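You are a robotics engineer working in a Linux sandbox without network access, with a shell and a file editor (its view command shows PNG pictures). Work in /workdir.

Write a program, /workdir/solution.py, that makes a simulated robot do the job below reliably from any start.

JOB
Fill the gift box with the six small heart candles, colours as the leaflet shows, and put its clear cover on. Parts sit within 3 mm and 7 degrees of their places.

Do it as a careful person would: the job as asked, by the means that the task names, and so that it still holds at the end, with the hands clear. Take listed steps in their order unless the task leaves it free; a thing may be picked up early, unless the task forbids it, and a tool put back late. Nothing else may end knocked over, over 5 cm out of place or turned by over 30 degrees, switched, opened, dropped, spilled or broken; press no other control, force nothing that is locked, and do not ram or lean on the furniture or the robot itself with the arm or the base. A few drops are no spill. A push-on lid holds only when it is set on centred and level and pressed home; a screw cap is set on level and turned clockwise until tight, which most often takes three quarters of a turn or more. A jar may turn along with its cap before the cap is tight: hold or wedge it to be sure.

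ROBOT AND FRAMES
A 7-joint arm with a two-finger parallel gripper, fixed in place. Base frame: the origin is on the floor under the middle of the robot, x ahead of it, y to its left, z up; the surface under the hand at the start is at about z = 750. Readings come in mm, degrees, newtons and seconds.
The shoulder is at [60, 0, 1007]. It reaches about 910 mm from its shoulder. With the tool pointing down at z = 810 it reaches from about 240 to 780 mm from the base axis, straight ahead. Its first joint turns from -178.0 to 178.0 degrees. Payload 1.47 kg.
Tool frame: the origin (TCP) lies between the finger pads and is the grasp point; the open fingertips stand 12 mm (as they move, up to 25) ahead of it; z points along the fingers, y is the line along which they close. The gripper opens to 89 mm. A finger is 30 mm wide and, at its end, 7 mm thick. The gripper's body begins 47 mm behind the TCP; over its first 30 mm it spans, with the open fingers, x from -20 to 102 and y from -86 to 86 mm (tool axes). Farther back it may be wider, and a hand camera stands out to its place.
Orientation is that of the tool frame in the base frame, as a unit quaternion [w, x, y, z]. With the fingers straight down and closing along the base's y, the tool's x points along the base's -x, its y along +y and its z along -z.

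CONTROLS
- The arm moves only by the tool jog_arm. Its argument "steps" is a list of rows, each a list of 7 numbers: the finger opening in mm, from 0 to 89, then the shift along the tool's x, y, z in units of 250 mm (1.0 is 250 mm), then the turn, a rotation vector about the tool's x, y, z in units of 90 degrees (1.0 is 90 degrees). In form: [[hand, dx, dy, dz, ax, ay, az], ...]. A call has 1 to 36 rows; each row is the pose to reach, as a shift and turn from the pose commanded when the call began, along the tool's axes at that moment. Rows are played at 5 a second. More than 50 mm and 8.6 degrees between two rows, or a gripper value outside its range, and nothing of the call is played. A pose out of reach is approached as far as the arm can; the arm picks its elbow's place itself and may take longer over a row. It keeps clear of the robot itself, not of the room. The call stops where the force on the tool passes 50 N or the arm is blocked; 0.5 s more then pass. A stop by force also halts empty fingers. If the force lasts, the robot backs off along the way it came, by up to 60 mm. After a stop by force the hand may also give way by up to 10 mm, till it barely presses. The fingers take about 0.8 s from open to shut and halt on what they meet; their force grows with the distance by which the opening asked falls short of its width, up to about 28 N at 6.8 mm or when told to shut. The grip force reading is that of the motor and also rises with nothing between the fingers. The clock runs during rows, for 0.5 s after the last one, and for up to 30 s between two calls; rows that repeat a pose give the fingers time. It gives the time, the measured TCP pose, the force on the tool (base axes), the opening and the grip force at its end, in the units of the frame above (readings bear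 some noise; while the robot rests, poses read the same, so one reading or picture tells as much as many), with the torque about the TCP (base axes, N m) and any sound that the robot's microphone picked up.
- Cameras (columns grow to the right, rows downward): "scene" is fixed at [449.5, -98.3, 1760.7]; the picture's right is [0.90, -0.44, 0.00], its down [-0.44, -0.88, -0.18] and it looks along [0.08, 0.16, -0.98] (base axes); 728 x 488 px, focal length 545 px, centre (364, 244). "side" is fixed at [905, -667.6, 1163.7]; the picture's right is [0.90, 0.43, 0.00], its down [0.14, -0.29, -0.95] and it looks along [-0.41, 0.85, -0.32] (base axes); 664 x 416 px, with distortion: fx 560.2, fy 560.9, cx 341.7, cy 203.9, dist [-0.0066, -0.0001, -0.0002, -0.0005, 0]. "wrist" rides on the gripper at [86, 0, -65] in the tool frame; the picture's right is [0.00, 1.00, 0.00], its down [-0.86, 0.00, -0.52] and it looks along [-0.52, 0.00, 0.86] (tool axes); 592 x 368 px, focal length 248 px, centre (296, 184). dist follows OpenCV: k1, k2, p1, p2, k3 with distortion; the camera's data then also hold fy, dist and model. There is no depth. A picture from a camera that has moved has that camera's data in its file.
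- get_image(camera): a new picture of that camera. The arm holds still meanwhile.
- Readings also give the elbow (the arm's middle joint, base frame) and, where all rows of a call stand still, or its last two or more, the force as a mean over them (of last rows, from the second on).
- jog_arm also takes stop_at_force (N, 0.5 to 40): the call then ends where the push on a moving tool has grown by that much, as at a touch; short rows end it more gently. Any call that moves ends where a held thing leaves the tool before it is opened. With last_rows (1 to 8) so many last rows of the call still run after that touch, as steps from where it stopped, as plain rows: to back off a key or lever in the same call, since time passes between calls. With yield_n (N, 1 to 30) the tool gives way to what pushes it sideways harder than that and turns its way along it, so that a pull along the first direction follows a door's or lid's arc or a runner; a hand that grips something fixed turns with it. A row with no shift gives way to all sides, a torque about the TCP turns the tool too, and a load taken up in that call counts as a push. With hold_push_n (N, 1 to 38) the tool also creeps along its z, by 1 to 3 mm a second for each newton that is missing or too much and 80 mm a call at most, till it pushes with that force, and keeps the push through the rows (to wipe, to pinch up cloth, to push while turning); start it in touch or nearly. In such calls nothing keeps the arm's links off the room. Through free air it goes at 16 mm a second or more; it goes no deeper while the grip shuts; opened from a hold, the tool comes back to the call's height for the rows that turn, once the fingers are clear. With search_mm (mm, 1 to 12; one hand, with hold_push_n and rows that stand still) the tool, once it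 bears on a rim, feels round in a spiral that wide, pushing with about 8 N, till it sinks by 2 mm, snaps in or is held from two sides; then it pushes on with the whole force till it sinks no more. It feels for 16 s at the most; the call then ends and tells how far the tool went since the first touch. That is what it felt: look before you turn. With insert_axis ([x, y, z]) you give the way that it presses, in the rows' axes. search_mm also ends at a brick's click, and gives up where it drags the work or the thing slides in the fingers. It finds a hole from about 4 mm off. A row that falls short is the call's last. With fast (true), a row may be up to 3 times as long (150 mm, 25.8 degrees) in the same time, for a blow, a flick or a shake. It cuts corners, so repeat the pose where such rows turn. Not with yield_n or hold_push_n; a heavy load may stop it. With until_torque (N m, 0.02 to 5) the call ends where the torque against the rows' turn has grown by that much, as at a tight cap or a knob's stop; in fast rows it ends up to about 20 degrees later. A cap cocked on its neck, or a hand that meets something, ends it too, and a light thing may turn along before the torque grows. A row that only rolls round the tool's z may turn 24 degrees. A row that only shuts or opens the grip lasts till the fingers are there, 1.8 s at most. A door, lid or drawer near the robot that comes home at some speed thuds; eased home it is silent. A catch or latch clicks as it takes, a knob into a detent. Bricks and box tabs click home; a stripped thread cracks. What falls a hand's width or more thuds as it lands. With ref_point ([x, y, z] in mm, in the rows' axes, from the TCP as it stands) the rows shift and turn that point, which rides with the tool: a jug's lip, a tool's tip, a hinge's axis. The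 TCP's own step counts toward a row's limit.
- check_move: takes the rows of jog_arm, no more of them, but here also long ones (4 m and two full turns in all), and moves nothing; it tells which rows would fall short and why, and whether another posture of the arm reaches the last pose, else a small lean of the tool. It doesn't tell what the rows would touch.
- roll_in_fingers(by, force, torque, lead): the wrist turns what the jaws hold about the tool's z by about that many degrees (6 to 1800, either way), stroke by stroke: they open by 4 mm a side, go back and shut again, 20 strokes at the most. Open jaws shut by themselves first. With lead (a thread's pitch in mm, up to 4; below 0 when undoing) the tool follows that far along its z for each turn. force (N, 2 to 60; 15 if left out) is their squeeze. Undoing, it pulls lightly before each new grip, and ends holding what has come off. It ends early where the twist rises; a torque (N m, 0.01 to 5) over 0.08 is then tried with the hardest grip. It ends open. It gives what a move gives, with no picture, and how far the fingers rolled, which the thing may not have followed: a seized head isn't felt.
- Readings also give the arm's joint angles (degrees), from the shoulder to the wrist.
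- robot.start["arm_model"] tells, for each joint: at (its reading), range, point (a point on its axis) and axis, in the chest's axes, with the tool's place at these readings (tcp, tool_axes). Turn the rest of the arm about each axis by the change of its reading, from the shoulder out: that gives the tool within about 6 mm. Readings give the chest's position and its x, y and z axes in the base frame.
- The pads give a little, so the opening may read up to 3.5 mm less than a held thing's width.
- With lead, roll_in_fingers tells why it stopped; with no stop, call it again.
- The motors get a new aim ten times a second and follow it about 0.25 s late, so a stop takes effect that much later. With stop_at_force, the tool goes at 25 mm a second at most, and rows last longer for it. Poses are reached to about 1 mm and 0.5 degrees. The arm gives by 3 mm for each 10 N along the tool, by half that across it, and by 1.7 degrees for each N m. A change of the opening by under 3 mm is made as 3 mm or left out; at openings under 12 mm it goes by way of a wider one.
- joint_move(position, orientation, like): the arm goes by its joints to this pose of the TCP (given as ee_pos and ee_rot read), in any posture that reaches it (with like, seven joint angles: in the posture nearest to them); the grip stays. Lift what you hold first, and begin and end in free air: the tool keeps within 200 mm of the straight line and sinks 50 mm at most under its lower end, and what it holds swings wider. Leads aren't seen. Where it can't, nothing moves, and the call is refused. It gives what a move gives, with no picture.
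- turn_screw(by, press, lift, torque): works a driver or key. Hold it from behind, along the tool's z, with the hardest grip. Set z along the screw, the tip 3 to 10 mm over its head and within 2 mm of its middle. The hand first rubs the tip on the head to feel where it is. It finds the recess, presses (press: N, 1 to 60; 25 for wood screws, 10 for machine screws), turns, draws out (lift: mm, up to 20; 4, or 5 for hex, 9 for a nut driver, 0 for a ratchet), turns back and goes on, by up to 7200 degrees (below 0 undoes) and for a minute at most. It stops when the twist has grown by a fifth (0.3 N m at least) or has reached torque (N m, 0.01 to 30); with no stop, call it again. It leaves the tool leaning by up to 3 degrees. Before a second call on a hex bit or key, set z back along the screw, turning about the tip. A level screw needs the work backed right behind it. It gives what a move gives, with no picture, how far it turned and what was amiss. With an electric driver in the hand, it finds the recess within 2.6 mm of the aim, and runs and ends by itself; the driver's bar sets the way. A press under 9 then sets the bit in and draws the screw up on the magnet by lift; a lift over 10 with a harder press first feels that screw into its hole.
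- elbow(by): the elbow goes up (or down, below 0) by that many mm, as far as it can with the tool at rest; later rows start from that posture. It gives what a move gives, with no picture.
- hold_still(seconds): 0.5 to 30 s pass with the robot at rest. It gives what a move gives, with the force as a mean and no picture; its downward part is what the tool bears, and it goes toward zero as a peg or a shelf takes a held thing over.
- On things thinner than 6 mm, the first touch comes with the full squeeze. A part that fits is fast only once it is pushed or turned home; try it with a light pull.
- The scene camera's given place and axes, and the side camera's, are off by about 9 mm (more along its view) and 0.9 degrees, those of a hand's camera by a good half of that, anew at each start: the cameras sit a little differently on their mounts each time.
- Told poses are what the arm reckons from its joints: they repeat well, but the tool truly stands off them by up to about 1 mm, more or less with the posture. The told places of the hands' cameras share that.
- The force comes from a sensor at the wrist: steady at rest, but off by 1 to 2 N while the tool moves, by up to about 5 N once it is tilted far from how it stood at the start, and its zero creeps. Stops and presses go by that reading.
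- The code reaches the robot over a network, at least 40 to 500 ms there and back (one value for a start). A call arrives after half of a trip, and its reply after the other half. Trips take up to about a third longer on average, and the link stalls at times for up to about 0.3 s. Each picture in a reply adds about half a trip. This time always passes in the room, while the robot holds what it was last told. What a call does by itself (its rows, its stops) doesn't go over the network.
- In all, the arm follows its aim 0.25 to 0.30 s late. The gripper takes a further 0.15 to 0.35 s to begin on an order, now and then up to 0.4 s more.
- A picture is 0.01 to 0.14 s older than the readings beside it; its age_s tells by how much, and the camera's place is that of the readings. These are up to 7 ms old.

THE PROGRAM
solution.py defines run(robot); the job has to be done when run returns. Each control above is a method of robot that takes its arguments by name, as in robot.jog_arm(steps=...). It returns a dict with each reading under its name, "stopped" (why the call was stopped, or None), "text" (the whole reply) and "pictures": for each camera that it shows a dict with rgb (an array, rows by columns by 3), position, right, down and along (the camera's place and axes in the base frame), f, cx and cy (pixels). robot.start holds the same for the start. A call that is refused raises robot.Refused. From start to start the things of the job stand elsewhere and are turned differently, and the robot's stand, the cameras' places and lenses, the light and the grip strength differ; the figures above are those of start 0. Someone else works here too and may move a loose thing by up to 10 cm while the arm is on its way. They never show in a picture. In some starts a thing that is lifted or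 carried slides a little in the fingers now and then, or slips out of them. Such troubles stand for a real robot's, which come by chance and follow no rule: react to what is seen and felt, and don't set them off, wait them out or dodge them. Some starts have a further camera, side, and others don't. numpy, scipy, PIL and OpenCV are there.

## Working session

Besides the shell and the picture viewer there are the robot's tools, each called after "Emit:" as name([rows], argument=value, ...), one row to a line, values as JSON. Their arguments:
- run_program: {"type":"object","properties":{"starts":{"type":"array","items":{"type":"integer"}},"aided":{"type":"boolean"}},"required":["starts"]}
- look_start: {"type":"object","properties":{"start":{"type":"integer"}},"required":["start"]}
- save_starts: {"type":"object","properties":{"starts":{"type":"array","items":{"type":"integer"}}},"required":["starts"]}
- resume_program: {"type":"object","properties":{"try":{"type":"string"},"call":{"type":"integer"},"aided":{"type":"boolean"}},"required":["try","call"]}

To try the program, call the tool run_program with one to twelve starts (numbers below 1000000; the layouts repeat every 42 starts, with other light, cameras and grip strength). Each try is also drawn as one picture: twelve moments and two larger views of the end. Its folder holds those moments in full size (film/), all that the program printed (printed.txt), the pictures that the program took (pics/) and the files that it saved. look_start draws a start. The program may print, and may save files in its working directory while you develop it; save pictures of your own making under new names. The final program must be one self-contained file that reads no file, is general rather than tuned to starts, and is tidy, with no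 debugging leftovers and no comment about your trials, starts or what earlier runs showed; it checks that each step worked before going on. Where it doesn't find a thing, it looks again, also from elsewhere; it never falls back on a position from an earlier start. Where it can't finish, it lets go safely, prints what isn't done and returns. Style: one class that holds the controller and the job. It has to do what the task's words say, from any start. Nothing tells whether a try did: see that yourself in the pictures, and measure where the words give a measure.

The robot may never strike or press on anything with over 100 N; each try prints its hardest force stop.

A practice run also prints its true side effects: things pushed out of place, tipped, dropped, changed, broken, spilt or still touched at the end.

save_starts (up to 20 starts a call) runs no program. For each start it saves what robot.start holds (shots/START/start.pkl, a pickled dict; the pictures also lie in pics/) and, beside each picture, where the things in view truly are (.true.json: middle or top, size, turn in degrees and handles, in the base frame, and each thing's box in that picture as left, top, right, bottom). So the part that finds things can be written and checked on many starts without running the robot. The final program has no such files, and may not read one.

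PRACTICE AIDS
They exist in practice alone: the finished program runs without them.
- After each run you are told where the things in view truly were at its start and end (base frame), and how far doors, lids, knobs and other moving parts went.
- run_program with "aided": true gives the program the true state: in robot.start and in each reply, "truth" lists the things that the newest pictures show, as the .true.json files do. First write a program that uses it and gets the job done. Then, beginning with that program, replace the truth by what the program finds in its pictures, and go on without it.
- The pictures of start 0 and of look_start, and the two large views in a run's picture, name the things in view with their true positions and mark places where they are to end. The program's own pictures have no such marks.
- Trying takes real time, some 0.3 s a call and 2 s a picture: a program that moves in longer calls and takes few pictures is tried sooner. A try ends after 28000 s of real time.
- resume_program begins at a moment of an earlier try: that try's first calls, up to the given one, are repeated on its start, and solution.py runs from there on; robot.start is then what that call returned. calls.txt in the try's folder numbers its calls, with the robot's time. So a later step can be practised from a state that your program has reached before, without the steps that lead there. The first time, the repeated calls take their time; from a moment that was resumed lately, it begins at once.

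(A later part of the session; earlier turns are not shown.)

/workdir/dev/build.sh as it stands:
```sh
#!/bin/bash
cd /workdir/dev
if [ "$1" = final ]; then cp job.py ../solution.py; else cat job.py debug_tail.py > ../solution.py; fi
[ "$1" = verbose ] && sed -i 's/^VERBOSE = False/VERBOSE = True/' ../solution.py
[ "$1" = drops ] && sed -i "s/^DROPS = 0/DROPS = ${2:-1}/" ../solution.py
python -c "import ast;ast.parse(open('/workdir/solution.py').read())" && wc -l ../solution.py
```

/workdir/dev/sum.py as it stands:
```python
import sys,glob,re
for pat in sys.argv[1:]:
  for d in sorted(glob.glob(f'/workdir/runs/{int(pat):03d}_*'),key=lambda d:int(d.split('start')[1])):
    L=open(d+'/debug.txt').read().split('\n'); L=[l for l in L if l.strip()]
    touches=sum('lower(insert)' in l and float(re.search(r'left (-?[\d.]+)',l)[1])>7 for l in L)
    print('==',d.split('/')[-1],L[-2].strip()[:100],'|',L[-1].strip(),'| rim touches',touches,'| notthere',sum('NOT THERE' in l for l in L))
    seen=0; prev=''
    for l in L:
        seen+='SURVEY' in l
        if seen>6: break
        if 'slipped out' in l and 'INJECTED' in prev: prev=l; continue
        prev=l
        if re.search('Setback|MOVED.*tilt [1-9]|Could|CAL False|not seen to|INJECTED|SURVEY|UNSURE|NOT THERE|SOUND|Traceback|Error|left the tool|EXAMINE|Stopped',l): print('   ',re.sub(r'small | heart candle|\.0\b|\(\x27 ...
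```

Emit:
run_program(starts=[103,105,49,91,94,104], aided=true)

```text
start 103: the program ran to its end; ended at 385 s after 208 calls; force stops 0; side effects: none; picture: runs/030_start103/film.png
truly, at the start (base frame, mm): heart gift box middle [687.0, 140.0, 759.0], turned -48.0 degrees; small red heart candle middle [594.0, 33.0, 762.0], turned 160.0 degrees; small purple heart candle middle [686.0, 367.0, 762.0], turned 20.0 degrees; small teal heart candle middle [541.0, 107.0, 762.0], turned -42.0 degrees; small teal heart candle middle [572.0, 442.0, 762.0], turned 121.0 degrees; small red heart candle middle [611.0, 299.0, 762.0], turned 91.0 degrees; small purple heart candle middle [524.0, 235.0, 762.0], turned 137.0 degrees; clear gift box cover middle [811.0, -55.0, 780.0], turned 52.0 degrees
truly, at the end (base frame, mm): heart gift box middle [690.0, 140.0, 759.0], turned -49.0 degrees; small red heart candle middle [668.0, 214.0, 771.0], turned -47.0 degrees; small purple heart candle middle [710.0, 63.0, 771.0], turned -50.0 degrees; small teal heart candle middle [760.0, 109.0, 771.0], turned -49.0 degrees; small teal heart candle middle [618.0, 170.0, 771.0], turned -48.0 degrees; small red heart candle middle [663.0, 116.0, 771.0], turned -49.0 degrees; small purple heart candle middle [716.0, 162.0, 771.0], turned -48.0 degrees; clear gift box cover middle [691.0, 140.0, 785.0], turned -49.0 degrees
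The box is filled and its cover is on. calls 208 clock 384.6 cpu 23

start 105: the program ran to its end; ended at 277 s after 192 calls; force stops 0; side effects: none; picture: runs/030_start105/film.png
truly, at the start (base frame, mm): heart gift box middle [719.0, 106.0, 759.0], turned -43.0 degrees; small red heart candle middle [609.0, 6.0, 762.0], turned -69.0 degrees; small purple heart candle middle [622.0, 231.0, 762.0], turned 127.0 degrees; small teal heart candle middle [462.0, 150.0, 762.0], turned -36.0 degrees; small teal heart candle middle [534.0, 320.0, 762.0], turned -48.0 degrees; small red heart candle middle [645.0, 336.0, 762.0], turned 82.0 degrees; small purple heart candle middle [533.0, 106.0, 762.0], turned 40.0 degrees; clear gift box cover middle [855.0, -98.0, 780.0], turned 43.0 degrees
truly, at the end (base frame, mm): heart gift box middle [720.0, 106.0, 759.0], turned -43.0 degrees; small red heart candle middle [696.0, 80.0, 771.0], turned -44.0 degrees; small purple heart candle middle [747.0, 31.0, 771.0], turned -44.0 degrees; small teal heart candle middle [645.0, 128.0, 771.0], turned -43.0 degrees; small teal heart candle middle [793.0, 81.0, 771.0], turned -43.0 degrees; small red heart candle middle [692.0, 177.0, 771.0], turned -42.0 degrees; small purple heart candle middle [743.0, 129.0, 771.0], turned -42.0 degrees; clear gift box cover middle [720.0, 105.0, 785.0], turned -43.0 degrees
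The box is filled and its cover is on. calls 192 clock 277.4 cpu 20

start 49: the program ran to its end; ended at 220 s after 148 calls; force stops 0; side effects: none; picture: runs/030_start49/film.png
truly, at the start (base frame, mm): heart gift box middle [608.0, 143.0, 759.0], turned -46.0 degrees; small red heart candle middle [470.0, 100.0, 762.0], turned 24.0 degrees; small purple heart candle middle [456.0, 339.0, 762.0], turned 58.0 degrees; small teal heart candle middle [424.0, 262.0, 762.0], turned 79.0 degrees; small teal heart candle middle [527.0, 419.0, 762.0], turned -78.0 degrees; small red heart candle middle [546.0, 322.0, 762.0], turned 115.0 degrees; small purple heart candle middle [319.0, 249.0, 762.0], turned -2.0 degrees; clear gift box cover middle [745.0, -47.0, 780.0], turned 58.0 degrees; toy frog middle [494.0, 569.0, 814.0], turned -59.0 degrees; toy owl middle [538.0, 610.0, 846.0], turned -59.0 degrees; gift box leaflet middle [825.0, 226.0, 883.0], turned -45.0 degrees; toy mouse middle [462.0, 610.0, 803.0], turned -59.0 degrees; toy pig middle [503.0, 644.0, 847.0], turned -59.0 degrees; toy duck middle [440.0, 635.0, 792.0], turned -53.0 degrees
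truly, at the end (base frame, mm): heart gift box middle [607.0, 143.0, 759.0], turned -46.0 degrees; small red heart candle middle [581.0, 215.0, 771.0], turned -46.0 degrees; small purple heart candle middle [630.0, 165.0, 771.0], turned -46.0 degrees; small teal heart candle middle [532.0, 168.0, 771.0], turned -46.0 degrees; small teal heart candle middle [678.0, 115.0, 771.0], turned -46.0 degrees; small red heart candle middle [581.0, 118.0, 771.0], turned -45.0 degrees; small purple heart candle middle [630.0, 68.0, 771.0], turned -46.0 degrees; clear gift box cover middle [607.0, 142.0, 785.0], turned -46.0 degrees; gift box leaflet middle [825.0, 226.0, 883.0], turned -45.0 degrees
The box is filled and its cover is on. calls 148 clock 219.8 cpu 15

start 91: the program ran to its end; ended at 248 s after 148 calls; force stops 0; side effects: none; picture: runs/030_start91/film.png
truly, at the start (base frame, mm): heart gift box middle [608.0, 143.0, 759.0], turned -46.0 degrees; small red heart candle middle [470.0, 100.0, 762.0], turned 24.0 degrees; small purple heart candle middle [457.0, 339.0, 762.0], turned 58.0 degrees; small teal heart candle middle [424.0, 262.0, 762.0], turned 79.0 degrees; small teal heart candle middle [527.0, 419.0, 762.0], turned -78.0 degrees; small red heart candle middle [547.0, 321.0, 762.0], turned 115.0 degrees; small purple heart candle middle [319.0, 248.0, 762.0], turned -2.0 degrees; clear gift box cover middle [745.0, -47.0, 780.0], turned 58.0 degrees; toy frog middle [494.0, 569.0, 814.0], turned -59.0 degrees; gift box leaflet middle [826.0, 225.0, 883.0], turned -45.0 degrees; toy owl middle [538.0, 610.0, 846.0], turned -59.0 degrees
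truly, at the end (base frame, mm): heart gift box middle [608.0, 143.0, 759.0], turned -46.0 degrees; small red heart candle middle [583.0, 216.0, 771.0], turned -46.0 degrees; small purple heart candle middle [631.0, 166.0, 771.0], turned -46.0 degrees; small teal heart candle middle [535.0, 169.0, 771.0], turned -45.0 degrees; small teal heart candle middle [681.0, 116.0, 771.0], turned -46.0 degrees; small red heart candle middle [584.0, 119.0, 771.0], turned -46.0 degrees; small purple heart candle middle [631.0, 68.0, 771.0], turned -46.0 degrees; clear gift box cover middle [608.0, 143.0, 785.0], turned -46.0 degrees; gift box leaflet middle [826.0, 225.0, 883.0], turned -45.0 degrees
The box is filled and its cover is on. calls 148 clock 248.0 cpu 16

start 94: the program ran to its end; ended at 220 s after 143 calls; force stops 0; side effects: none; picture: runs/030_start94/film.png
truly, at the start (base frame, mm): heart gift box middle [616.0, -31.0, 759.0], turned -138.0 degrees; small red heart candle middle [358.0, 154.0, 762.0], turned 110.0 degrees; small purple heart candle middle [527.0, 201.0, 762.0], turned -106.0 degrees; small teal heart candle middle [575.0, 129.0, 762.0], turned 127.0 degrees; small teal heart candle middle [473.0, 269.0, 762.0], turned -157.0 degrees; small red heart candle middle [600.0, 295.0, 762.0], turned -106.0 degrees; small purple heart candle middle [513.0, 51.0, 762.0], turned -115.0 degrees; clear gift box cover middle [758.0, -163.0, 780.0], turned 45.0 degrees
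truly, at the end (base frame, mm): heart gift box middle [616.0, -31.0, 759.0], turned -138.0 degrees; small red heart candle middle [593.0, -4.0, 771.0], turned -138.0 degrees; small purple heart candle middle [638.0, -55.0, 771.0], turned -138.0 degrees; small teal heart candle middle [644.0, 42.0, 771.0], turned -138.0 degrees; small teal heart candle middle [586.0, -102.0, 771.0], turned -138.0 degrees; small red heart candle middle [690.0, -8.0, 771.0], turned -138.0 degrees; small purple heart candle middle [541.0, -51.0, 771.0], turned -137.0 degrees; clear gift box cover middle [617.0, -31.0, 785.0], turned -138.0 degrees; gift box leaflet middle [870.0, 104.0, 883.0], turned -45.0 degrees
The box is filled and its cover is on. calls 143 clock 220.2 cpu 15

start 104: the program ran to its end; ended at 306 s after 200 calls; force stops 0; side effects: none; picture: runs/030_start104/film.png
truly, at the start (base frame, mm): heart gift box middle [657.0, 110.0, 759.0], turned 58.0 degrees; small red heart candle middle [448.0, 126.0, 762.0], turned 62.0 degrees; small purple heart candle middle [515.0, 383.0, 762.0], turned -107.0 degrees; small teal heart candle middle [497.0, 208.0, 762.0], turned -48.0 degrees; small teal heart candle middle [405.0, 266.0, 762.0], turned -76.0 degrees; small red heart candle middle [639.0, 368.0, 762.0], turned 168.0 degrees; small purple heart candle middle [566.0, 249.0, 762.0], turned -6.0 degrees; clear gift box cover middle [792.0, -30.0, 780.0], turned 45.0 degrees
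truly, at the end (base frame, mm): heart gift box middle [660.0, 111.0, 759.0], turned 58.0 degrees; small red heart candle middle [689.0, 92.0, 771.0], turned 58.0 degrees; small purple heart candle middle [633.0, 129.0, 771.0], turned 59.0 degrees; small teal heart candle middle [670.0, 188.0, 771.0], turned 58.0 degrees; small teal heart candle middle [653.0, 33.0, 771.0], turned 58.0 degrees; small red heart candle middle [594.0, 69.0, 771.0], turned 58.0 degrees; small purple heart candle middle [727.0, 152.0, 771.0], turned 58.0 degrees; clear gift box cover middle [660.0, 112.0, 785.0], turned 58.0 degrees
The box is filled and its cover is on. calls 200 clock 306.3 cpu 20
```

```bash
cd /workdir/dev && python sum.py 30 | grep "^==" | cut -c1-130; ./build.sh final; cmp job.py ../solution.py && echo same
```

```text
== 030_start49 The box is filled and its cover is on. | calls 148 clock 219.8 cpu 15 | rim touches 2 | notthere 0
== 030_start91 The box is filled and its cover is on. | calls 148 clock 248.0 cpu 16 | rim touches 0 | notthere 0
== 030_start94 The box is filled and its cover is on. | calls 143 clock 220.2 cpu 15 | rim touches 0 | notthere 0
== 030_start103 The box is filled and its cover is on. | calls 208 clock 384.6 cpu 23 | rim touches 5 | notthere 1
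== 030_start104 The box is filled and its cover is on. | calls 200 clock 306.3 cpu 20 | rim touches 9 | notthere 1
== 030_start105 The box is filled and its cover is on. | calls 192 clock 277.4 cpu 20 | rim touches 4 | notthere 0
1425 ../solution.py
same
```

Emit:
run_program(starts=[30,31,32,33,34,35,36,37,38,39,40,41])

```text
start 30: the program ran to its end; ended at 238 s after 163 calls; force stops 0; side effects: none; picture: runs/031_start30/film.png
truly, at the start (base frame, mm): heart gift box middle [594.0, 123.0, 759.0], turned 143.0 degrees; small red heart candle middle [330.0, 191.0, 762.0], turned 14.0 degrees; small purple heart candle middle [444.0, 365.0, 762.0], turned -68.0 degrees; small teal heart candle middle [401.0, 300.0, 762.0], turned 156.0 degrees; small teal heart candle middle [438.0, 224.0, 762.0], turned -73.0 degrees; small red heart candle middle [516.0, 304.0, 762.0], turned 129.0 degrees; small purple heart candle middle [565.0, 448.0, 762.0], turned 177.0 degrees; clear gift box cover middle [715.0, -72.0, 780.0], turned 49.0 degrees
truly, at the end (base frame, mm): heart gift box middle [594.0, 123.0, 759.0], turned 143.0 degrees; small red heart candle middle [616.0, 152.0, 771.0], turned 142.0 degrees; small purple heart candle middle [560.0, 193.0, 771.0], turned 143.0 degrees; small teal heart candle middle [672.0, 109.0, 771.0], turned 143.0 degrees; small teal heart candle middle [519.0, 140.0, 771.0], turned 143.0 degrees; small red heart candle middle [630.0, 55.0, 771.0], turned 144.0 degrees; small purple heart candle middle [575.0, 98.0, 771.0], turned 142.0 degrees; clear gift box cover middle [595.0, 123.0, 785.0], turned 143.0 degrees; gift box leaflet middle [834.0, 211.0, 883.0], turned -46.0 degrees
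The leaflet shows red, purple, teal behind teal, red, purple
The box is filled and its cover is on.

start 31: the program ran to its end; ended at 221 s after 146 calls; force stops 0; side effects: none; picture: runs/031_start31/film.png
truly, at the start (base frame, mm): heart gift box middle [330.0, 589.0, 759.0], turned -5.0 degrees; small red heart candle middle [93.0, 444.0, 762.0], turned -100.0 degrees; small purple heart candle middle [152.0, 573.0, 762.0], turned -95.0 degrees; small teal heart candle middle [270.0, 441.0, 762.0], turned 39.0 degrees; small teal heart candle middle [411.0, 452.0, 762.0], turned -64.0 degrees; small red heart candle middle [169.0, 437.0, 762.0], turned -5.0 degrees; small purple heart candle middle [73.0, 657.0, 762.0], turned 101.0 degrees; clear gift box cover middle [548.0, 546.0, 780.0], turned 92.0 degrees
truly, at the end (base frame, mm): heart gift box middle [329.0, 589.0, 759.0], turned -5.0 degrees; small red heart candle middle [262.0, 628.0, 771.0], turned -6.0 degrees; small purple heart candle middle [396.0, 548.0, 771.0], turned -7.0 degrees; small teal heart candle middle [402.0, 615.0, 771.0], turned -5.0 degrees; small teal heart candle middle [256.0, 561.0, 771.0], turned -5.0 degrees; small red heart candle middle [326.0, 554.0, 771.0], turned -5.0 degrees; small purple heart candle middle [332.0, 621.0, 771.0], turned -5.0 degrees; clear gift box cover middle [329.0, 589.0, 785.0], turned -5.0 degrees
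The leaflet shows red, purple, teal behind teal, red, purple
The box is filled and its cover is on.

start 32: the program ran to its end; ended at 273 s after 150 calls; force stops 0; side effects: none; picture: runs/031_start32/film.png
truly, at the start (base frame, mm): heart gift box middle [649.0, 179.0, 759.0], turned -41.0 degrees; small red heart candle middle [479.0, 252.0, 762.0], turned -161.0 degrees; small purple heart candle middle [399.0, 175.0, 762.0], turned -91.0 degrees; small teal heart candle middle [409.0, 318.0, 762.0], turned -140.0 degrees; small teal heart candle middle [532.0, 321.0, 762.0], turned 69.0 degrees; small red heart candle middle [617.0, 443.0, 762.0], turned -73.0 degrees; small purple heart candle middle [542.0, 78.0, 762.0], turned 98.0 degrees; clear gift box cover middle [759.0, -25.0, 780.0], turned 51.0 degrees
truly, at the end (base frame, mm): heart gift box middle [650.0, 180.0, 759.0], turned -41.0 degrees; small red heart candle middle [618.0, 250.0, 771.0], turned -40.0 degrees; small purple heart candle middle [680.0, 107.0, 771.0], turned -41.0 degrees; small teal heart candle middle [724.0, 160.0, 771.0], turned -40.0 degrees; small teal heart candle middle [574.0, 199.0, 771.0], turned -41.0 degrees; small red heart candle middle [626.0, 153.0, 771.0], turned -41.0 degrees; small purple heart candle middle [671.0, 205.0, 771.0], turned -40.0 degrees; clear gift box cover middle [649.0, 180.0, 785.0], turned -41.0 degrees
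The leaflet shows red, purple, teal behind teal, red, purple
The box is filled and its cover is on.

start 33: the program ran to its end; ended at 312 s after 168 calls; force stops 0; side effects: none; picture: runs/031_start33/film.png
truly, at the start (base frame, mm): heart gift box middle [665.0, 277.0, 759.0], turned -45.0 degrees; small red heart candle middle [475.0, 269.0, 762.0], turned -162.0 degrees; small purple heart candle middle [442.0, 378.0, 762.0], turned 136.0 degrees; small teal heart candle middle [460.0, 471.0, 762.0], turned -165.0 degrees; small teal heart candle middle [583.0, 444.0, 762.0], turned -82.0 degrees; small red heart candle middle [615.0, 571.0, 762.0], turned -129.0 degrees; small purple heart candle middle [630.0, 125.0, 762.0], turned 19.0 degrees; clear gift box cover middle [803.0, 96.0, 780.0], turned 42.0 degrees
truly, at the end (base frame, mm): heart gift box middle [664.0, 277.0, 759.0], turned -45.0 degrees; small red heart candle middle [636.0, 350.0, 771.0], turned -45.0 degrees; small purple heart candle middle [689.0, 203.0, 771.0], turned -44.0 degrees; small teal heart candle middle [589.0, 300.0, 771.0], turned -45.0 degrees; small teal heart candle middle [736.0, 251.0, 771.0], turned -45.0 degrees; small red heart candle middle [638.0, 251.0, 771.0], turned -45.0 degrees; small purple heart candle middle [686.0, 300.0, 771.0], turned -44.0 degrees; clear gift box cover middle [664.0, 277.0, 785.0], turned -45.0 degrees
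The leaflet shows red, purple, teal behind teal, red, purple
The box is filled and its cover is on.

start 34: the program ran to its end; ended at 492 s after 284 calls; force stops 0; side effects: none; picture: runs/031_start34/film.png
truly, at the start (base frame, mm): heart gift box middle [690.0, 65.0, 759.0], turned -48.0 degrees; small red heart candle middle [507.0, 59.0, 762.0], turned -12.0 degrees; small purple heart candle middle [600.0, -44.0, 762.0], turned 67.0 degrees; small teal heart candle middle [454.0, 112.0, 762.0], turned -41.0 degrees; small teal heart candle middle [520.0, 221.0, 762.0], turned 87.0 degrees; small red heart candle middle [704.0, 288.0, 762.0], turned -116.0 degrees; small purple heart candle middle [638.0, 358.0, 762.0], turned 116.0 degrees; clear gift box cover middle [820.0, -133.0, 780.0], turned 60.0 degrees; pink bauble middle [406.0, 591.0, 785.0], turned -45.0 degrees; pink table drawer middle [169.0, 505.0, 675.0], slid to 0.0 (shut 0.0, open 210.0); toy crab middle [510.0, 548.0, 797.0], turned -53.0 degrees; toy lamb middle [485.0, 573.0, 796.0], turned -53.0 degrees; clear craft case lid middle [382.0, 652.0, 820.0], turned to -0.0 degrees (shut 0.0, open 170.0); boxed eraser middle [353.0, 645.0, 782.0], turned -49.0 degrees; bright pink case lid middle [439.0, 646.0, 847.0], turned to 0.0 degrees (shut 0.0, open 170.0); toy mouse middle [568.0, 504.0, 803.0], turned -59.0 degrees
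truly, at the end (base frame, mm): heart gift box middle [692.0, 65.0, 759.0], turned -48.0 degrees; small red heart candle middle [669.0, 138.0, 771.0], turned -49.0 degrees; small purple heart candle middle [716.0, 88.0, 771.0], turned -47.0 degrees; small teal heart candle middle [618.0, 93.0, 771.0], turned -48.0 degrees; small teal heart candle middle [763.0, 36.0, 771.0], turned -48.0 degrees; small red heart candle middle [665.0, 43.0, 771.0], turned -48.0 degrees; small purple heart candle middle [712.0, -11.0, 771.0], turned -49.0 degrees; clear gift box cover middle [693.0, 66.0, 785.0], turned -48.0 degrees
truly, parts that move: pink table drawer slides from 0 (shut) to 210 (open) mm: 0 at the start, 0 to 0 on the way, 0 at the end; clear craft case lid turns from 0 (shut) to 170 (open) degrees: -0 at the start, -0 to -0 on the way, -0 at the end; bright pink case lid turns from 0 (shut) to 170 (open) degrees: 0 at the start, 0 to 0 on the way, 0 at the end
The leaflet shows red, purple, teal behind teal, red, purple
Setback with the red candle: it slipped out of the fingers
Setback with the purple candle: it slipped out of the fingers
Setback with the cover: it slipped out of the fingers
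The box is filled and its cover is on.

start 35: the program ran to its end; ended at 239 s after 145 calls; force stops 0; side effects: none; picture: runs/031_start35/film.png
truly, at the start (base frame, mm): heart gift box middle [644.0, 151.0, 759.0], turned -44.0 degrees; small red heart candle middle [467.0, 263.0, 762.0], turned -90.0 degrees; small purple heart candle middle [547.0, 459.0, 762.0], turned -124.0 degrees; small teal heart candle middle [562.0, 342.0, 762.0], turned 34.0 degrees; small teal heart candle middle [551.0, 64.0, 762.0], turned 64.0 degrees; small red heart candle middle [345.0, 270.0, 762.0], turned 92.0 degrees; small purple heart candle middle [501.0, 401.0, 762.0], turned 50.0 degrees; clear gift box cover middle [784.0, -13.0, 780.0], turned 41.0 degrees; pink bauble middle [336.0, 732.0, 785.0], turned -45.0 degrees; toy crab middle [440.0, 689.0, 797.0], turned -53.0 degrees; toy frog middle [530.0, 605.0, 814.0], turned -59.0 degrees; toy lamb middle [414.0, 714.0, 796.0], turned -53.0 degrees; toy mouse middle [498.0, 645.0, 803.0], turned -59.0 degrees; toy duck middle [475.0, 670.0, 792.0], turned -53.0 degrees; bright pink case lid middle [369.0, 787.0, 847.0], turned to 0.0 degrees (shut 0.0, open 170.0); clear craft case lid middle [311.0, 793.0, 820.0], turned to -0.0 degrees (shut 0.0, open 170.0)
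truly, at the end (base frame, mm): heart gift box middle [643.0, 150.0, 759.0], turned -44.0 degrees; small red heart candle middle [615.0, 222.0, 771.0], turned -44.0 degrees; small purple heart candle middle [665.0, 173.0, 771.0], turned -44.0 degrees; small teal heart candle middle [715.0, 125.0, 771.0], turned -43.0 degrees; small teal heart candle middle [567.0, 174.0, 771.0], turned -44.0 degrees; small red heart candle middle [618.0, 125.0, 771.0], turned -45.0 degrees; small purple heart candle middle [668.0, 76.0, 771.0], turned -45.0 degrees; clear gift box cover middle [643.0, 150.0, 785.0], turned -44.0 degrees
truly, parts that move: bright pink case lid turns from 0 (shut) to 170 (open) degrees: 0 at the start, 0 to 0 on the way, 0 at the end; clear craft case lid turns from 0 (shut) to 170 (open) degrees: -0 at the start, -0 to -0 on the way, -0 at the end
The leaflet shows red, purple, teal behind teal, red, purple
The box is filled and its cover is on.

start 36: the program ran to its end; ended at 376 s after 223 calls; force stops 0; side effects: none; picture: runs/031_start36/film.png
truly, at the start (base frame, mm): heart gift box middle [547.0, 74.0, 759.0], turned -134.0 degrees; small red heart candle middle [484.0, 197.0, 762.0], turned 32.0 degrees; small purple heart candle middle [474.0, 358.0, 762.0], turned -147.0 degrees; small teal heart candle middle [558.0, 273.0, 762.0], turned 101.0 degrees; small teal heart candle middle [399.0, 241.0, 762.0], turned 157.0 degrees; small red heart candle middle [584.0, 367.0, 762.0], turned 18.0 degrees; small purple heart candle middle [551.0, 462.0, 762.0], turned 151.0 degrees; clear gift box cover middle [724.0, -41.0, 780.0], turned -154.0 degrees
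truly, at the end (base frame, mm): heart gift box middle [546.0, 75.0, 759.0], turned -134.0 degrees; small red heart candle middle [520.0, 99.0, 771.0], turned -134.0 degrees; small purple heart candle middle [569.0, 53.0, 771.0], turned -133.0 degrees; small teal heart candle middle [520.0, 2.0, 771.0], turned -135.0 degrees; small teal heart candle middle [569.0, 150.0, 771.0], turned -134.0 degrees; small red heart candle middle [617.0, 104.0, 771.0], turned -133.0 degrees; small purple heart candle middle [471.0, 49.0, 771.0], turned -134.0 degrees; clear gift box cover middle [545.0, 76.0, 785.0], turned -134.0 degrees; gift box leaflet middle [835.0, 210.0, 883.0], turned -45.0 degrees
The leaflet shows red, purple, teal behind teal, red, purple
Setback with the teal candle: it did not go into its place
The box is filled and its cover is on.

start 37: the program ran to its end; ended at 328 s after 161 calls; force stops 0; side effects: none; picture: runs/031_start37/film.png
truly, at the start (base frame, mm): heart gift box middle [647.0, 88.0, 759.0], turned -49.0 degrees; small red heart candle middle [572.0, -45.0, 762.0], turned -170.0 degrees; small purple heart candle middle [387.0, 263.0, 762.0], turned -167.0 degrees; small teal heart candle middle [451.0, 93.0, 762.0], turned -118.0 degrees; small teal heart candle middle [510.0, 262.0, 762.0], turned 168.0 degrees; small red heart candle middle [622.0, 297.0, 762.0], turned 123.0 degrees; small purple heart candle middle [614.0, 396.0, 762.0], turned -62.0 degrees; clear gift box cover middle [793.0, -87.0, 780.0], turned -127.0 degrees
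truly, at the end (base frame, mm): heart gift box middle [646.0, 88.0, 759.0], turned -49.0 degrees; small red heart candle middle [625.0, 161.0, 771.0], turned -49.0 degrees; small purple heart candle middle [665.0, 11.0, 771.0], turned -50.0 degrees; small teal heart candle middle [573.0, 118.0, 771.0], turned -49.0 degrees; small teal heart candle middle [717.0, 55.0, 771.0], turned -49.0 degrees; small red heart candle middle [619.0, 64.0, 771.0], turned -49.0 degrees; small purple heart candle middle [671.0, 109.0, 771.0], turned -49.0 degrees; clear gift box cover middle [647.0, 88.0, 785.0], turned -49.0 degrees; gift box leaflet middle [870.0, 175.0, 883.0], turned -45.0 degrees
The leaflet shows red, purple, teal behind teal, red, purple
Setback with the purple candle: the fingers did not close on it
The box is filled and its cover is on.

start 38: the program ran to its end; ended at 243 s after 143 calls; force stops 0; side effects: none; picture: runs/031_start38/film.png
truly, at the start (base frame, mm): heart gift box middle [398.0, 517.0, 759.0], turned 0.0 degrees; small red heart candle middle [218.0, 547.0, 762.0], turned 50.0 degrees; small purple heart candle middle [146.0, 684.0, 762.0], turned -103.0 degrees; small teal heart candle middle [179.0, 431.0, 762.0], turned -94.0 degrees; small teal heart candle middle [434.0, 383.0, 762.0], turned -60.0 degrees; small red heart candle middle [225.0, 691.0, 762.0], turned -58.0 degrees; small purple heart candle middle [119.0, 570.0, 762.0], turned 46.0 degrees; clear gift box cover middle [603.0, 514.0, 780.0], turned 91.0 degrees
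truly, at the end (base frame, mm): heart gift box middle [399.0, 517.0, 759.0], turned 0.0 degrees; small red heart candle middle [330.0, 549.0, 771.0], turned 0.0 degrees; small purple heart candle middle [470.0, 481.0, 771.0], turned 0.0 degrees; small teal heart candle middle [469.0, 549.0, 771.0], turned 0.0 degrees; small teal heart candle middle [330.0, 480.0, 771.0], turned 0.0 degrees; small red heart candle middle [399.0, 481.0, 771.0], turned -2.0 degrees; small purple heart candle middle [400.0, 549.0, 771.0], turned 1.0 degrees; clear gift box cover middle [399.0, 517.0, 785.0], turned 1.0 degrees
The leaflet shows red, purple, teal behind teal, red, purple
The box is filled and its cover is on.

start 39: the program ran to its end; ended at 242 s after 153 calls; force stops 0; side effects: none; picture: runs/031_start39/film.png
truly, at the start (base frame, mm): heart gift box middle [616.0, 140.0, 759.0], turned -43.0 degrees; small red heart candle middle [388.0, 177.0, 762.0], turned -144.0 degrees; small purple heart candle middle [568.0, 448.0, 762.0], turned 74.0 degrees; small teal heart candle middle [604.0, 352.0, 762.0], turned -158.0 degrees; small teal heart candle middle [505.0, 330.0, 762.0], turned -116.0 degrees; small red heart candle middle [354.0, 247.0, 762.0], turned -122.0 degrees; small purple heart candle middle [532.0, 22.0, 762.0], turned -70.0 degrees; clear gift box cover middle [725.0, -49.0, 780.0], turned 42.0 degrees
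truly, at the end (base frame, mm): heart gift box middle [617.0, 141.0, 759.0], turned -43.0 degrees; small red heart candle middle [588.0, 212.0, 771.0], turned -42.0 degrees; small purple heart candle middle [639.0, 166.0, 771.0], turned -42.0 degrees; small teal heart candle middle [542.0, 163.0, 771.0], turned -42.0 degrees; small teal heart candle middle [691.0, 118.0, 771.0], turned -42.0 degrees; small red heart candle middle [593.0, 115.0, 771.0], turned -42.0 degrees; small purple heart candle middle [645.0, 67.0, 771.0], turned -42.0 degrees; clear gift box cover middle [618.0, 141.0, 785.0], turned -43.0 degrees; gift box leaflet middle [835.0, 210.0, 883.0], turned -45.0 degrees
The leaflet shows red, purple, teal behind teal, red, purple
The box is filled and its cover is on.

start 40: the program ran to its end; ended at 275 s after 160 calls; force stops 0; side effects: none; picture: runs/031_start40/film.png
truly, at the start (base frame, mm): heart gift box middle [700.0, 119.0, 759.0], turned -57.0 degrees; small red heart candle middle [580.0, 2.0, 762.0], turned 157.0 degrees; small purple heart candle middle [632.0, 395.0, 762.0], turned -62.0 degrees; small teal heart candle middle [437.0, 194.0, 762.0], turned 29.0 degrees; small teal heart candle middle [521.0, 286.0, 762.0], turned -40.0 degrees; small red heart candle middle [598.0, 317.0, 762.0], turned -84.0 degrees; small purple heart candle middle [473.0, 93.0, 762.0], turned 146.0 degrees; clear gift box cover middle [855.0, -66.0, 780.0], turned 53.0 degrees
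truly, at the end (base frame, mm): heart gift box middle [700.0, 119.0, 759.0], turned -57.0 degrees; small red heart candle middle [689.0, 194.0, 771.0], turned -57.0 degrees; small purple heart candle middle [707.0, 40.0, 771.0], turned -58.0 degrees; small teal heart candle middle [765.0, 77.0, 771.0], turned -57.0 degrees; small teal heart candle middle [632.0, 158.0, 771.0], turned -58.0 degrees; small red heart candle middle [669.0, 99.0, 771.0], turned -57.0 degrees; small purple heart candle middle [727.0, 136.0, 771.0], turned -58.0 degrees; clear gift box cover middle [700.0, 119.0, 785.0], turned -57.0 degrees
The leaflet shows red, purple, teal behind teal, red, purple
The box is filled and its cover is on.

start 41: the program ran to its end; ended at 274 s after 149 calls; force stops 0; side effects: none; picture: runs/031_start41/film.png
truly, at the start (base frame, mm): heart gift box middle [645.0, 118.0, 759.0], turned -41.0 degrees; small red heart candle middle [589.0, 300.0, 762.0], turned -140.0 degrees; small purple heart candle middle [671.0, 380.0, 762.0], turned 145.0 degrees; small teal heart candle middle [437.0, 247.0, 762.0], turned -90.0 degrees; small teal heart candle middle [508.0, 61.0, 762.0], turned -142.0 degrees; small red heart candle middle [431.0, 143.0, 762.0], turned -122.0 degrees; small purple heart candle middle [481.0, 346.0, 762.0], turned 105.0 degrees; clear gift box cover middle [797.0, -45.0, 780.0], turned -128.0 degrees
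truly, at the end (base frame, mm): heart gift box middle [646.0, 118.0, 759.0], turned -41.0 degrees; small red heart candle middle [613.0, 189.0, 771.0], turned -40.0 degrees; small purple heart candle middle [675.0, 46.0, 771.0], turned -40.0 degrees; small teal heart candle middle [720.0, 97.0, 771.0], turned -41.0 degrees; small teal heart candle middle [570.0, 137.0, 771.0], turned -41.0 degrees; small red heart candle middle [623.0, 91.0, 771.0], turned -41.0 degrees; small purple heart candle middle [668.0, 143.0, 771.0], turned -40.0 degrees; clear gift box cover middle [646.0, 118.0, 785.0], turned -41.0 degrees
The leaflet shows red, purple, teal behind teal, red, purple
The box is filled and its cover is on.
```

```bash
cd /workdir && cmp solution.py dev/job.py && echo same && wc -l solution.py && ls runs | tail -15 && ls runs/031_start34
```

```text
same
1425 solution.py
030_start49
030_start91
030_start94
031_start30
031_start31
031_start32
031_start33
031_start34
031_start35
031_start36
031_start37
031_start38
031_start39
031_start40
031_start41
calls.txt
film
film.png
pics
printed.txt
solution.py
```

View /workdir/runs/031_start34/film.png

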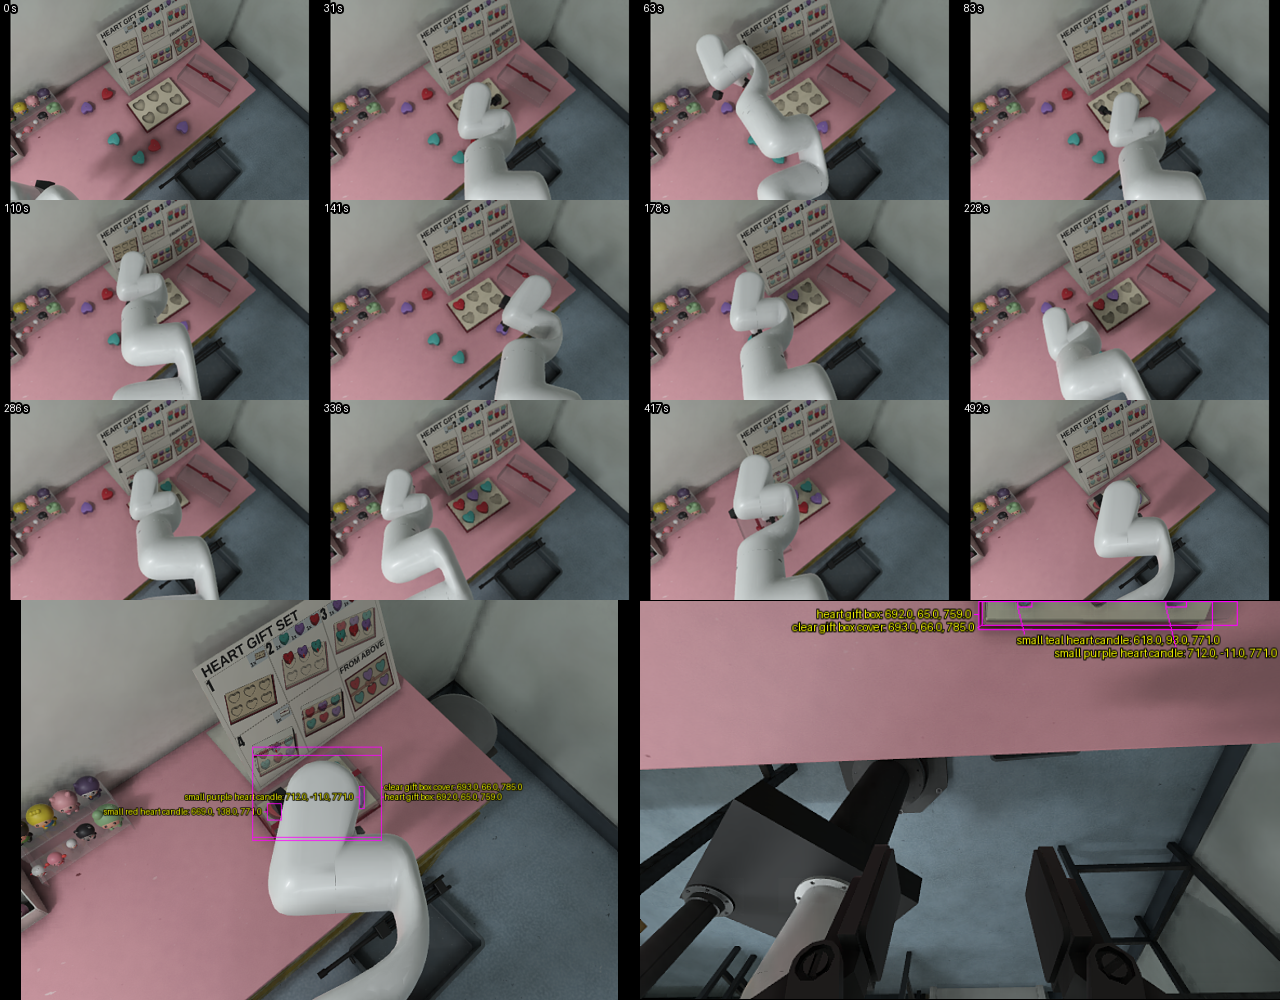

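```bash
cd /workdir && for s in 30 31 32 33 34 35 36 37 38 39 40 41; do echo "== $s"; cmp runs/031_start$s/solution.py solution.py; cat runs/031_start$s/printed.txt | cut -c1-400; done; ls runs/031_start36/film runs/031_start36/pics | head -60
```

```text
== 30
The leaflet shows red, purple, teal behind teal, red, purple
The box is filled and its cover is on.
== 31
The leaflet shows red, purple, teal behind teal, red, purple
The box is filled and its cover is on.
== 32
The leaflet shows red, purple, teal behind teal, red, purple
The box is filled and its cover is on.
== 33
The leaflet shows red, purple, teal behind teal, red, purple
The box is filled and its cover is on.
== 34
The leaflet shows red, purple, teal behind teal, red, purple
Setback with the red candle: it slipped out of the fingers
Setback with the purple candle: it slipped out of the fingers
Setback with the cover: it slipped out of the fingers
The box is filled and its cover is on.
== 35
The leaflet shows red, purple, teal behind teal, red, purple
The box is filled and its cover is on.
== 36
The leaflet shows red, purple, teal behind teal, red, purple
Setback with the teal candle: it did not go into its place
The box is filled and its cover is on.
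== 37
The leaflet shows red, purple, teal behind teal, red, purple
Setback with the purple candle: the fingers did not close on it
The box is filled and its cover is on.
== 38
The leaflet shows red, purple, teal behind teal, red, purple
The box is filled and its cover is on.
== 39
The leaflet shows red, purple, teal behind teal, red, purple
The box is filled and its cover is on.
== 40
The leaflet shows red, purple, teal behind teal, red, purple
The box is filled and its cover is on.
== 41
The leaflet shows red, purple, teal behind teal, red, purple
The box is filled and its cover is on.
runs/031_start36/film:
00_0s.png
01_31s.png
02_49s.png
03_75s.png
04_97s.png
05_122s.png
06_143s.png
07_179s.png
08_211s.png
09_263s.png
10_310s.png
11_376s.png

runs/031_start36/pics:
000_scene.json
000_scene.png
000_side.json
000_side.png
000_wrist.json
000_wrist.png
002_scene.json
002_scene.png
006_wrist.json
006_wrist.png
008_wrist.json
008_wrist.png
011_wrist.json
011_wrist.png
013_wrist.json
013_wrist.png
017_wrist.json
017_wrist.png
020_wrist.json
020_wrist.png
022_wrist.json
022_wrist.png
027_wrist.json
027_wrist.png
033_wrist.json
033_wrist.png
036_wrist.json
036_wrist.png
042_wrist.json
042_wrist.png
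045_wrist.json
045_wrist.png
048_wrist.json
048_wrist.png
050_wrist.json
050_wrist.png
055_wrist.json
055_wrist.png
059_wrist.json
059_wrist.png
062_wrist.json
062_wrist.png
068_wrist.json
068_wrist.png
072_scene.json
```

View /workdir/runs/031_start36/film.png

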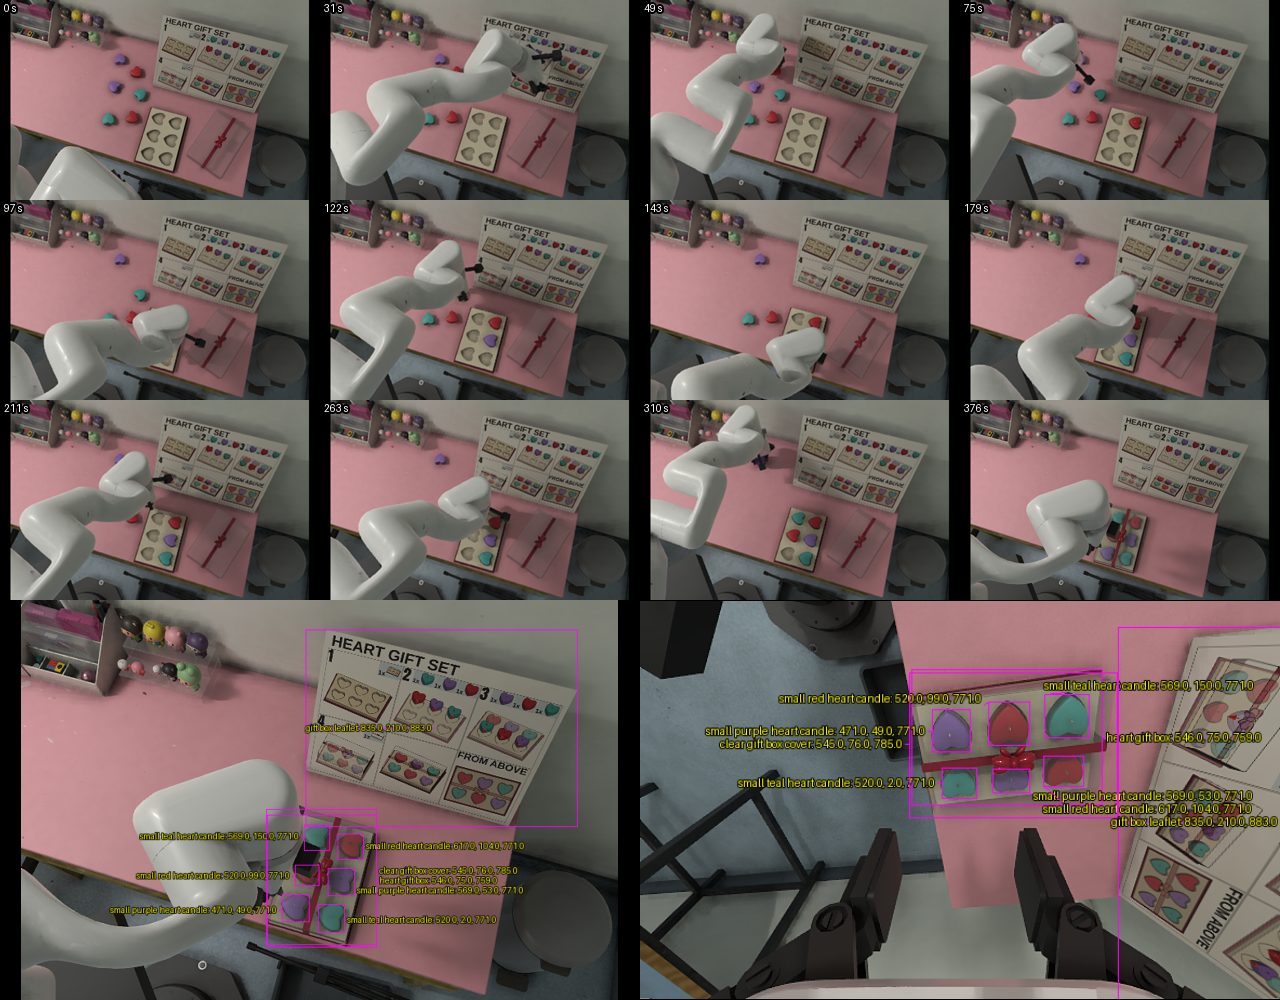

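```bash
cd /workdir && cat dev/sum.py | head -60; ls dev; ls runs/031_start36/pics | grep -v -E 'wrist|scene|side' | head; find runs/031_start36 -name '*true*' | head; tail -5 runs/031_start36/calls.txt | cut -c1-300; ls shots | head -50; grep -n -i -E 'POCKET|PLACES' solution.py | head -20
```

```text
import sys,glob,re
for pat in sys.argv[1:]:
  for d in sorted(glob.glob(f'/workdir/runs/{int(pat):03d}_*'),key=lambda d:int(d.split('start')[1])):
    L=open(d+'/debug.txt').read().split('\n'); L=[l for l in L if l.strip()]
    touches=sum('lower(insert)' in l and float(re.search(r'left (-?[\d.]+)',l)[1])>7 for l in L)
    print('==',d.split('/')[-1],L[-2].strip()[:100],'|',L[-1].strip(),'| rim touches',touches,'| notthere',sum('NOT THERE' in l for l in L))
    seen=0; prev=''
    for l in L:
        seen+='SURVEY' in l
        if seen>6: break
        if 'slipped out' in l and 'INJECTED' in prev: prev=l; continue
        prev=l
        if re.search('Setback|MOVED.*tilt [1-9]|Could|CAL False|not seen to|INJECTED|SURVEY|UNSURE|NOT THERE|SOUND|Traceback|Error|left the tool|EXAMINE|Stopped',l): print('   ',re.sub(r'small | heart candle|\.0\b|\(\x27\w+\[[^\]]*\]|near \[[^\]]*\]','',l.strip())[:150])
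R.pkl
R20.pkl
askew.pkl
build.sh
chk.py
chk2.py
col.py
debug_tail.py
e1.py
e2.py
e3.py
ed.py
exp1.py
exp2.py
fit1.py
fit2.py
fit3.py
fit4.py
geo.py
heart.npy
ins.pkl
job.py
job_v1.py
job_v2.py
job_v3.py
job_v4.py
job_v5.py
kin.py
mk_ins.py
mont.py
montage.py
probe_base.py
reach.py
rep.py
sum.py
t1.py
t10.py
t11.py
t12.py
t13.py
t14.py
t15.py
t16.py
t17.py
t18.py
t19.py
t2.py
t20.py
t21.py
t22.py
t23.py
t24.py
t25.py
t26.py
t27.py
t28.py
t29.py
t3.py
t30.py
t31.py
t32.py
t33.py
t4.py
t5.py
t6.py
t7.py
t8.py
t9.py
t_cls.py
t_scene.py
t_scene2.py
tails.py
v
x24.npy
219 368.6 s jog_arm
220 370.6 s jog_arm
221 372.2 s jog_arm
222 372.5 s get_image
223 375.6 s jog_arm
0
1
10
11
12
13
14
15
16
17
18
19
2
20
21
22
23
24
25
26
27
28
29
3
4
5
6
7
8
9
22:BASE, INSERT, POCKET_FLOOR = (224, 154, 5), (212, 142, 19), 9
23:POCKETS = [(x, y) for y in (32.8, -35.2) for x in (-70, 0, 70)]
193:        self.pockets, self.seat = [], self.place("cover", 0, 0, COVER_SEAT)
213:        return [pocket for pocket in self.pockets if pocket.filled]
346:    def search(self, views, kind, places, turns):
347:        """Scores and poses, the best first: for each turn the best of the places for the thing's mark."""
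351:                                    for part in np.array_split(places, 8)]) for view, shows in zip(views, classes))
352:        places, found = places[shown >= min(shown.max(), 0.01)], []
356:                eye = (self.camera(view)[:3, 3] - places.mean(0)) @ turn[:3, :3] + mark
358:                    pixels = self.project(view, places[:, None] + carried(turn, points - mark))
360:            found.append((score.max(), pose_of(*places[score.argmax()]) @ turn @ pose_of(*-mark)))
436:        inside = self.pockets if kind == "box" and len(self.filled) == len(POCKETS) else []
437:        return [(kind, np.eye(4))] + [(pocket.kind, pocket.pose) for pocket in inside]
466:            places = lattice(pose[:3, 3] + mark + (0, 0, rise), step + abs(rise), 0, step / 2)
467:            for score, pose in self.search([view], kind, places, turns)[:1]:
478:            places = lattice(np.r_[near[:2], TABLE + COVER[2] + 26], 50, 24, 6)
481:            places = lattice(np.r_[near[:2], TABLE + 36], 90, 24, 6)
483:            solid = sum(self.sample(view.classes[kind] * view.open, self.project(view, places[:, None] + core)).mean(1)
485:            best = places[(solid > solid.max() - 0.15) & (norm(places - places[solid.argmax()], axis=1) < 30)]
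486:            places = lattice(best.mean(0), 8, 8, 4)
```

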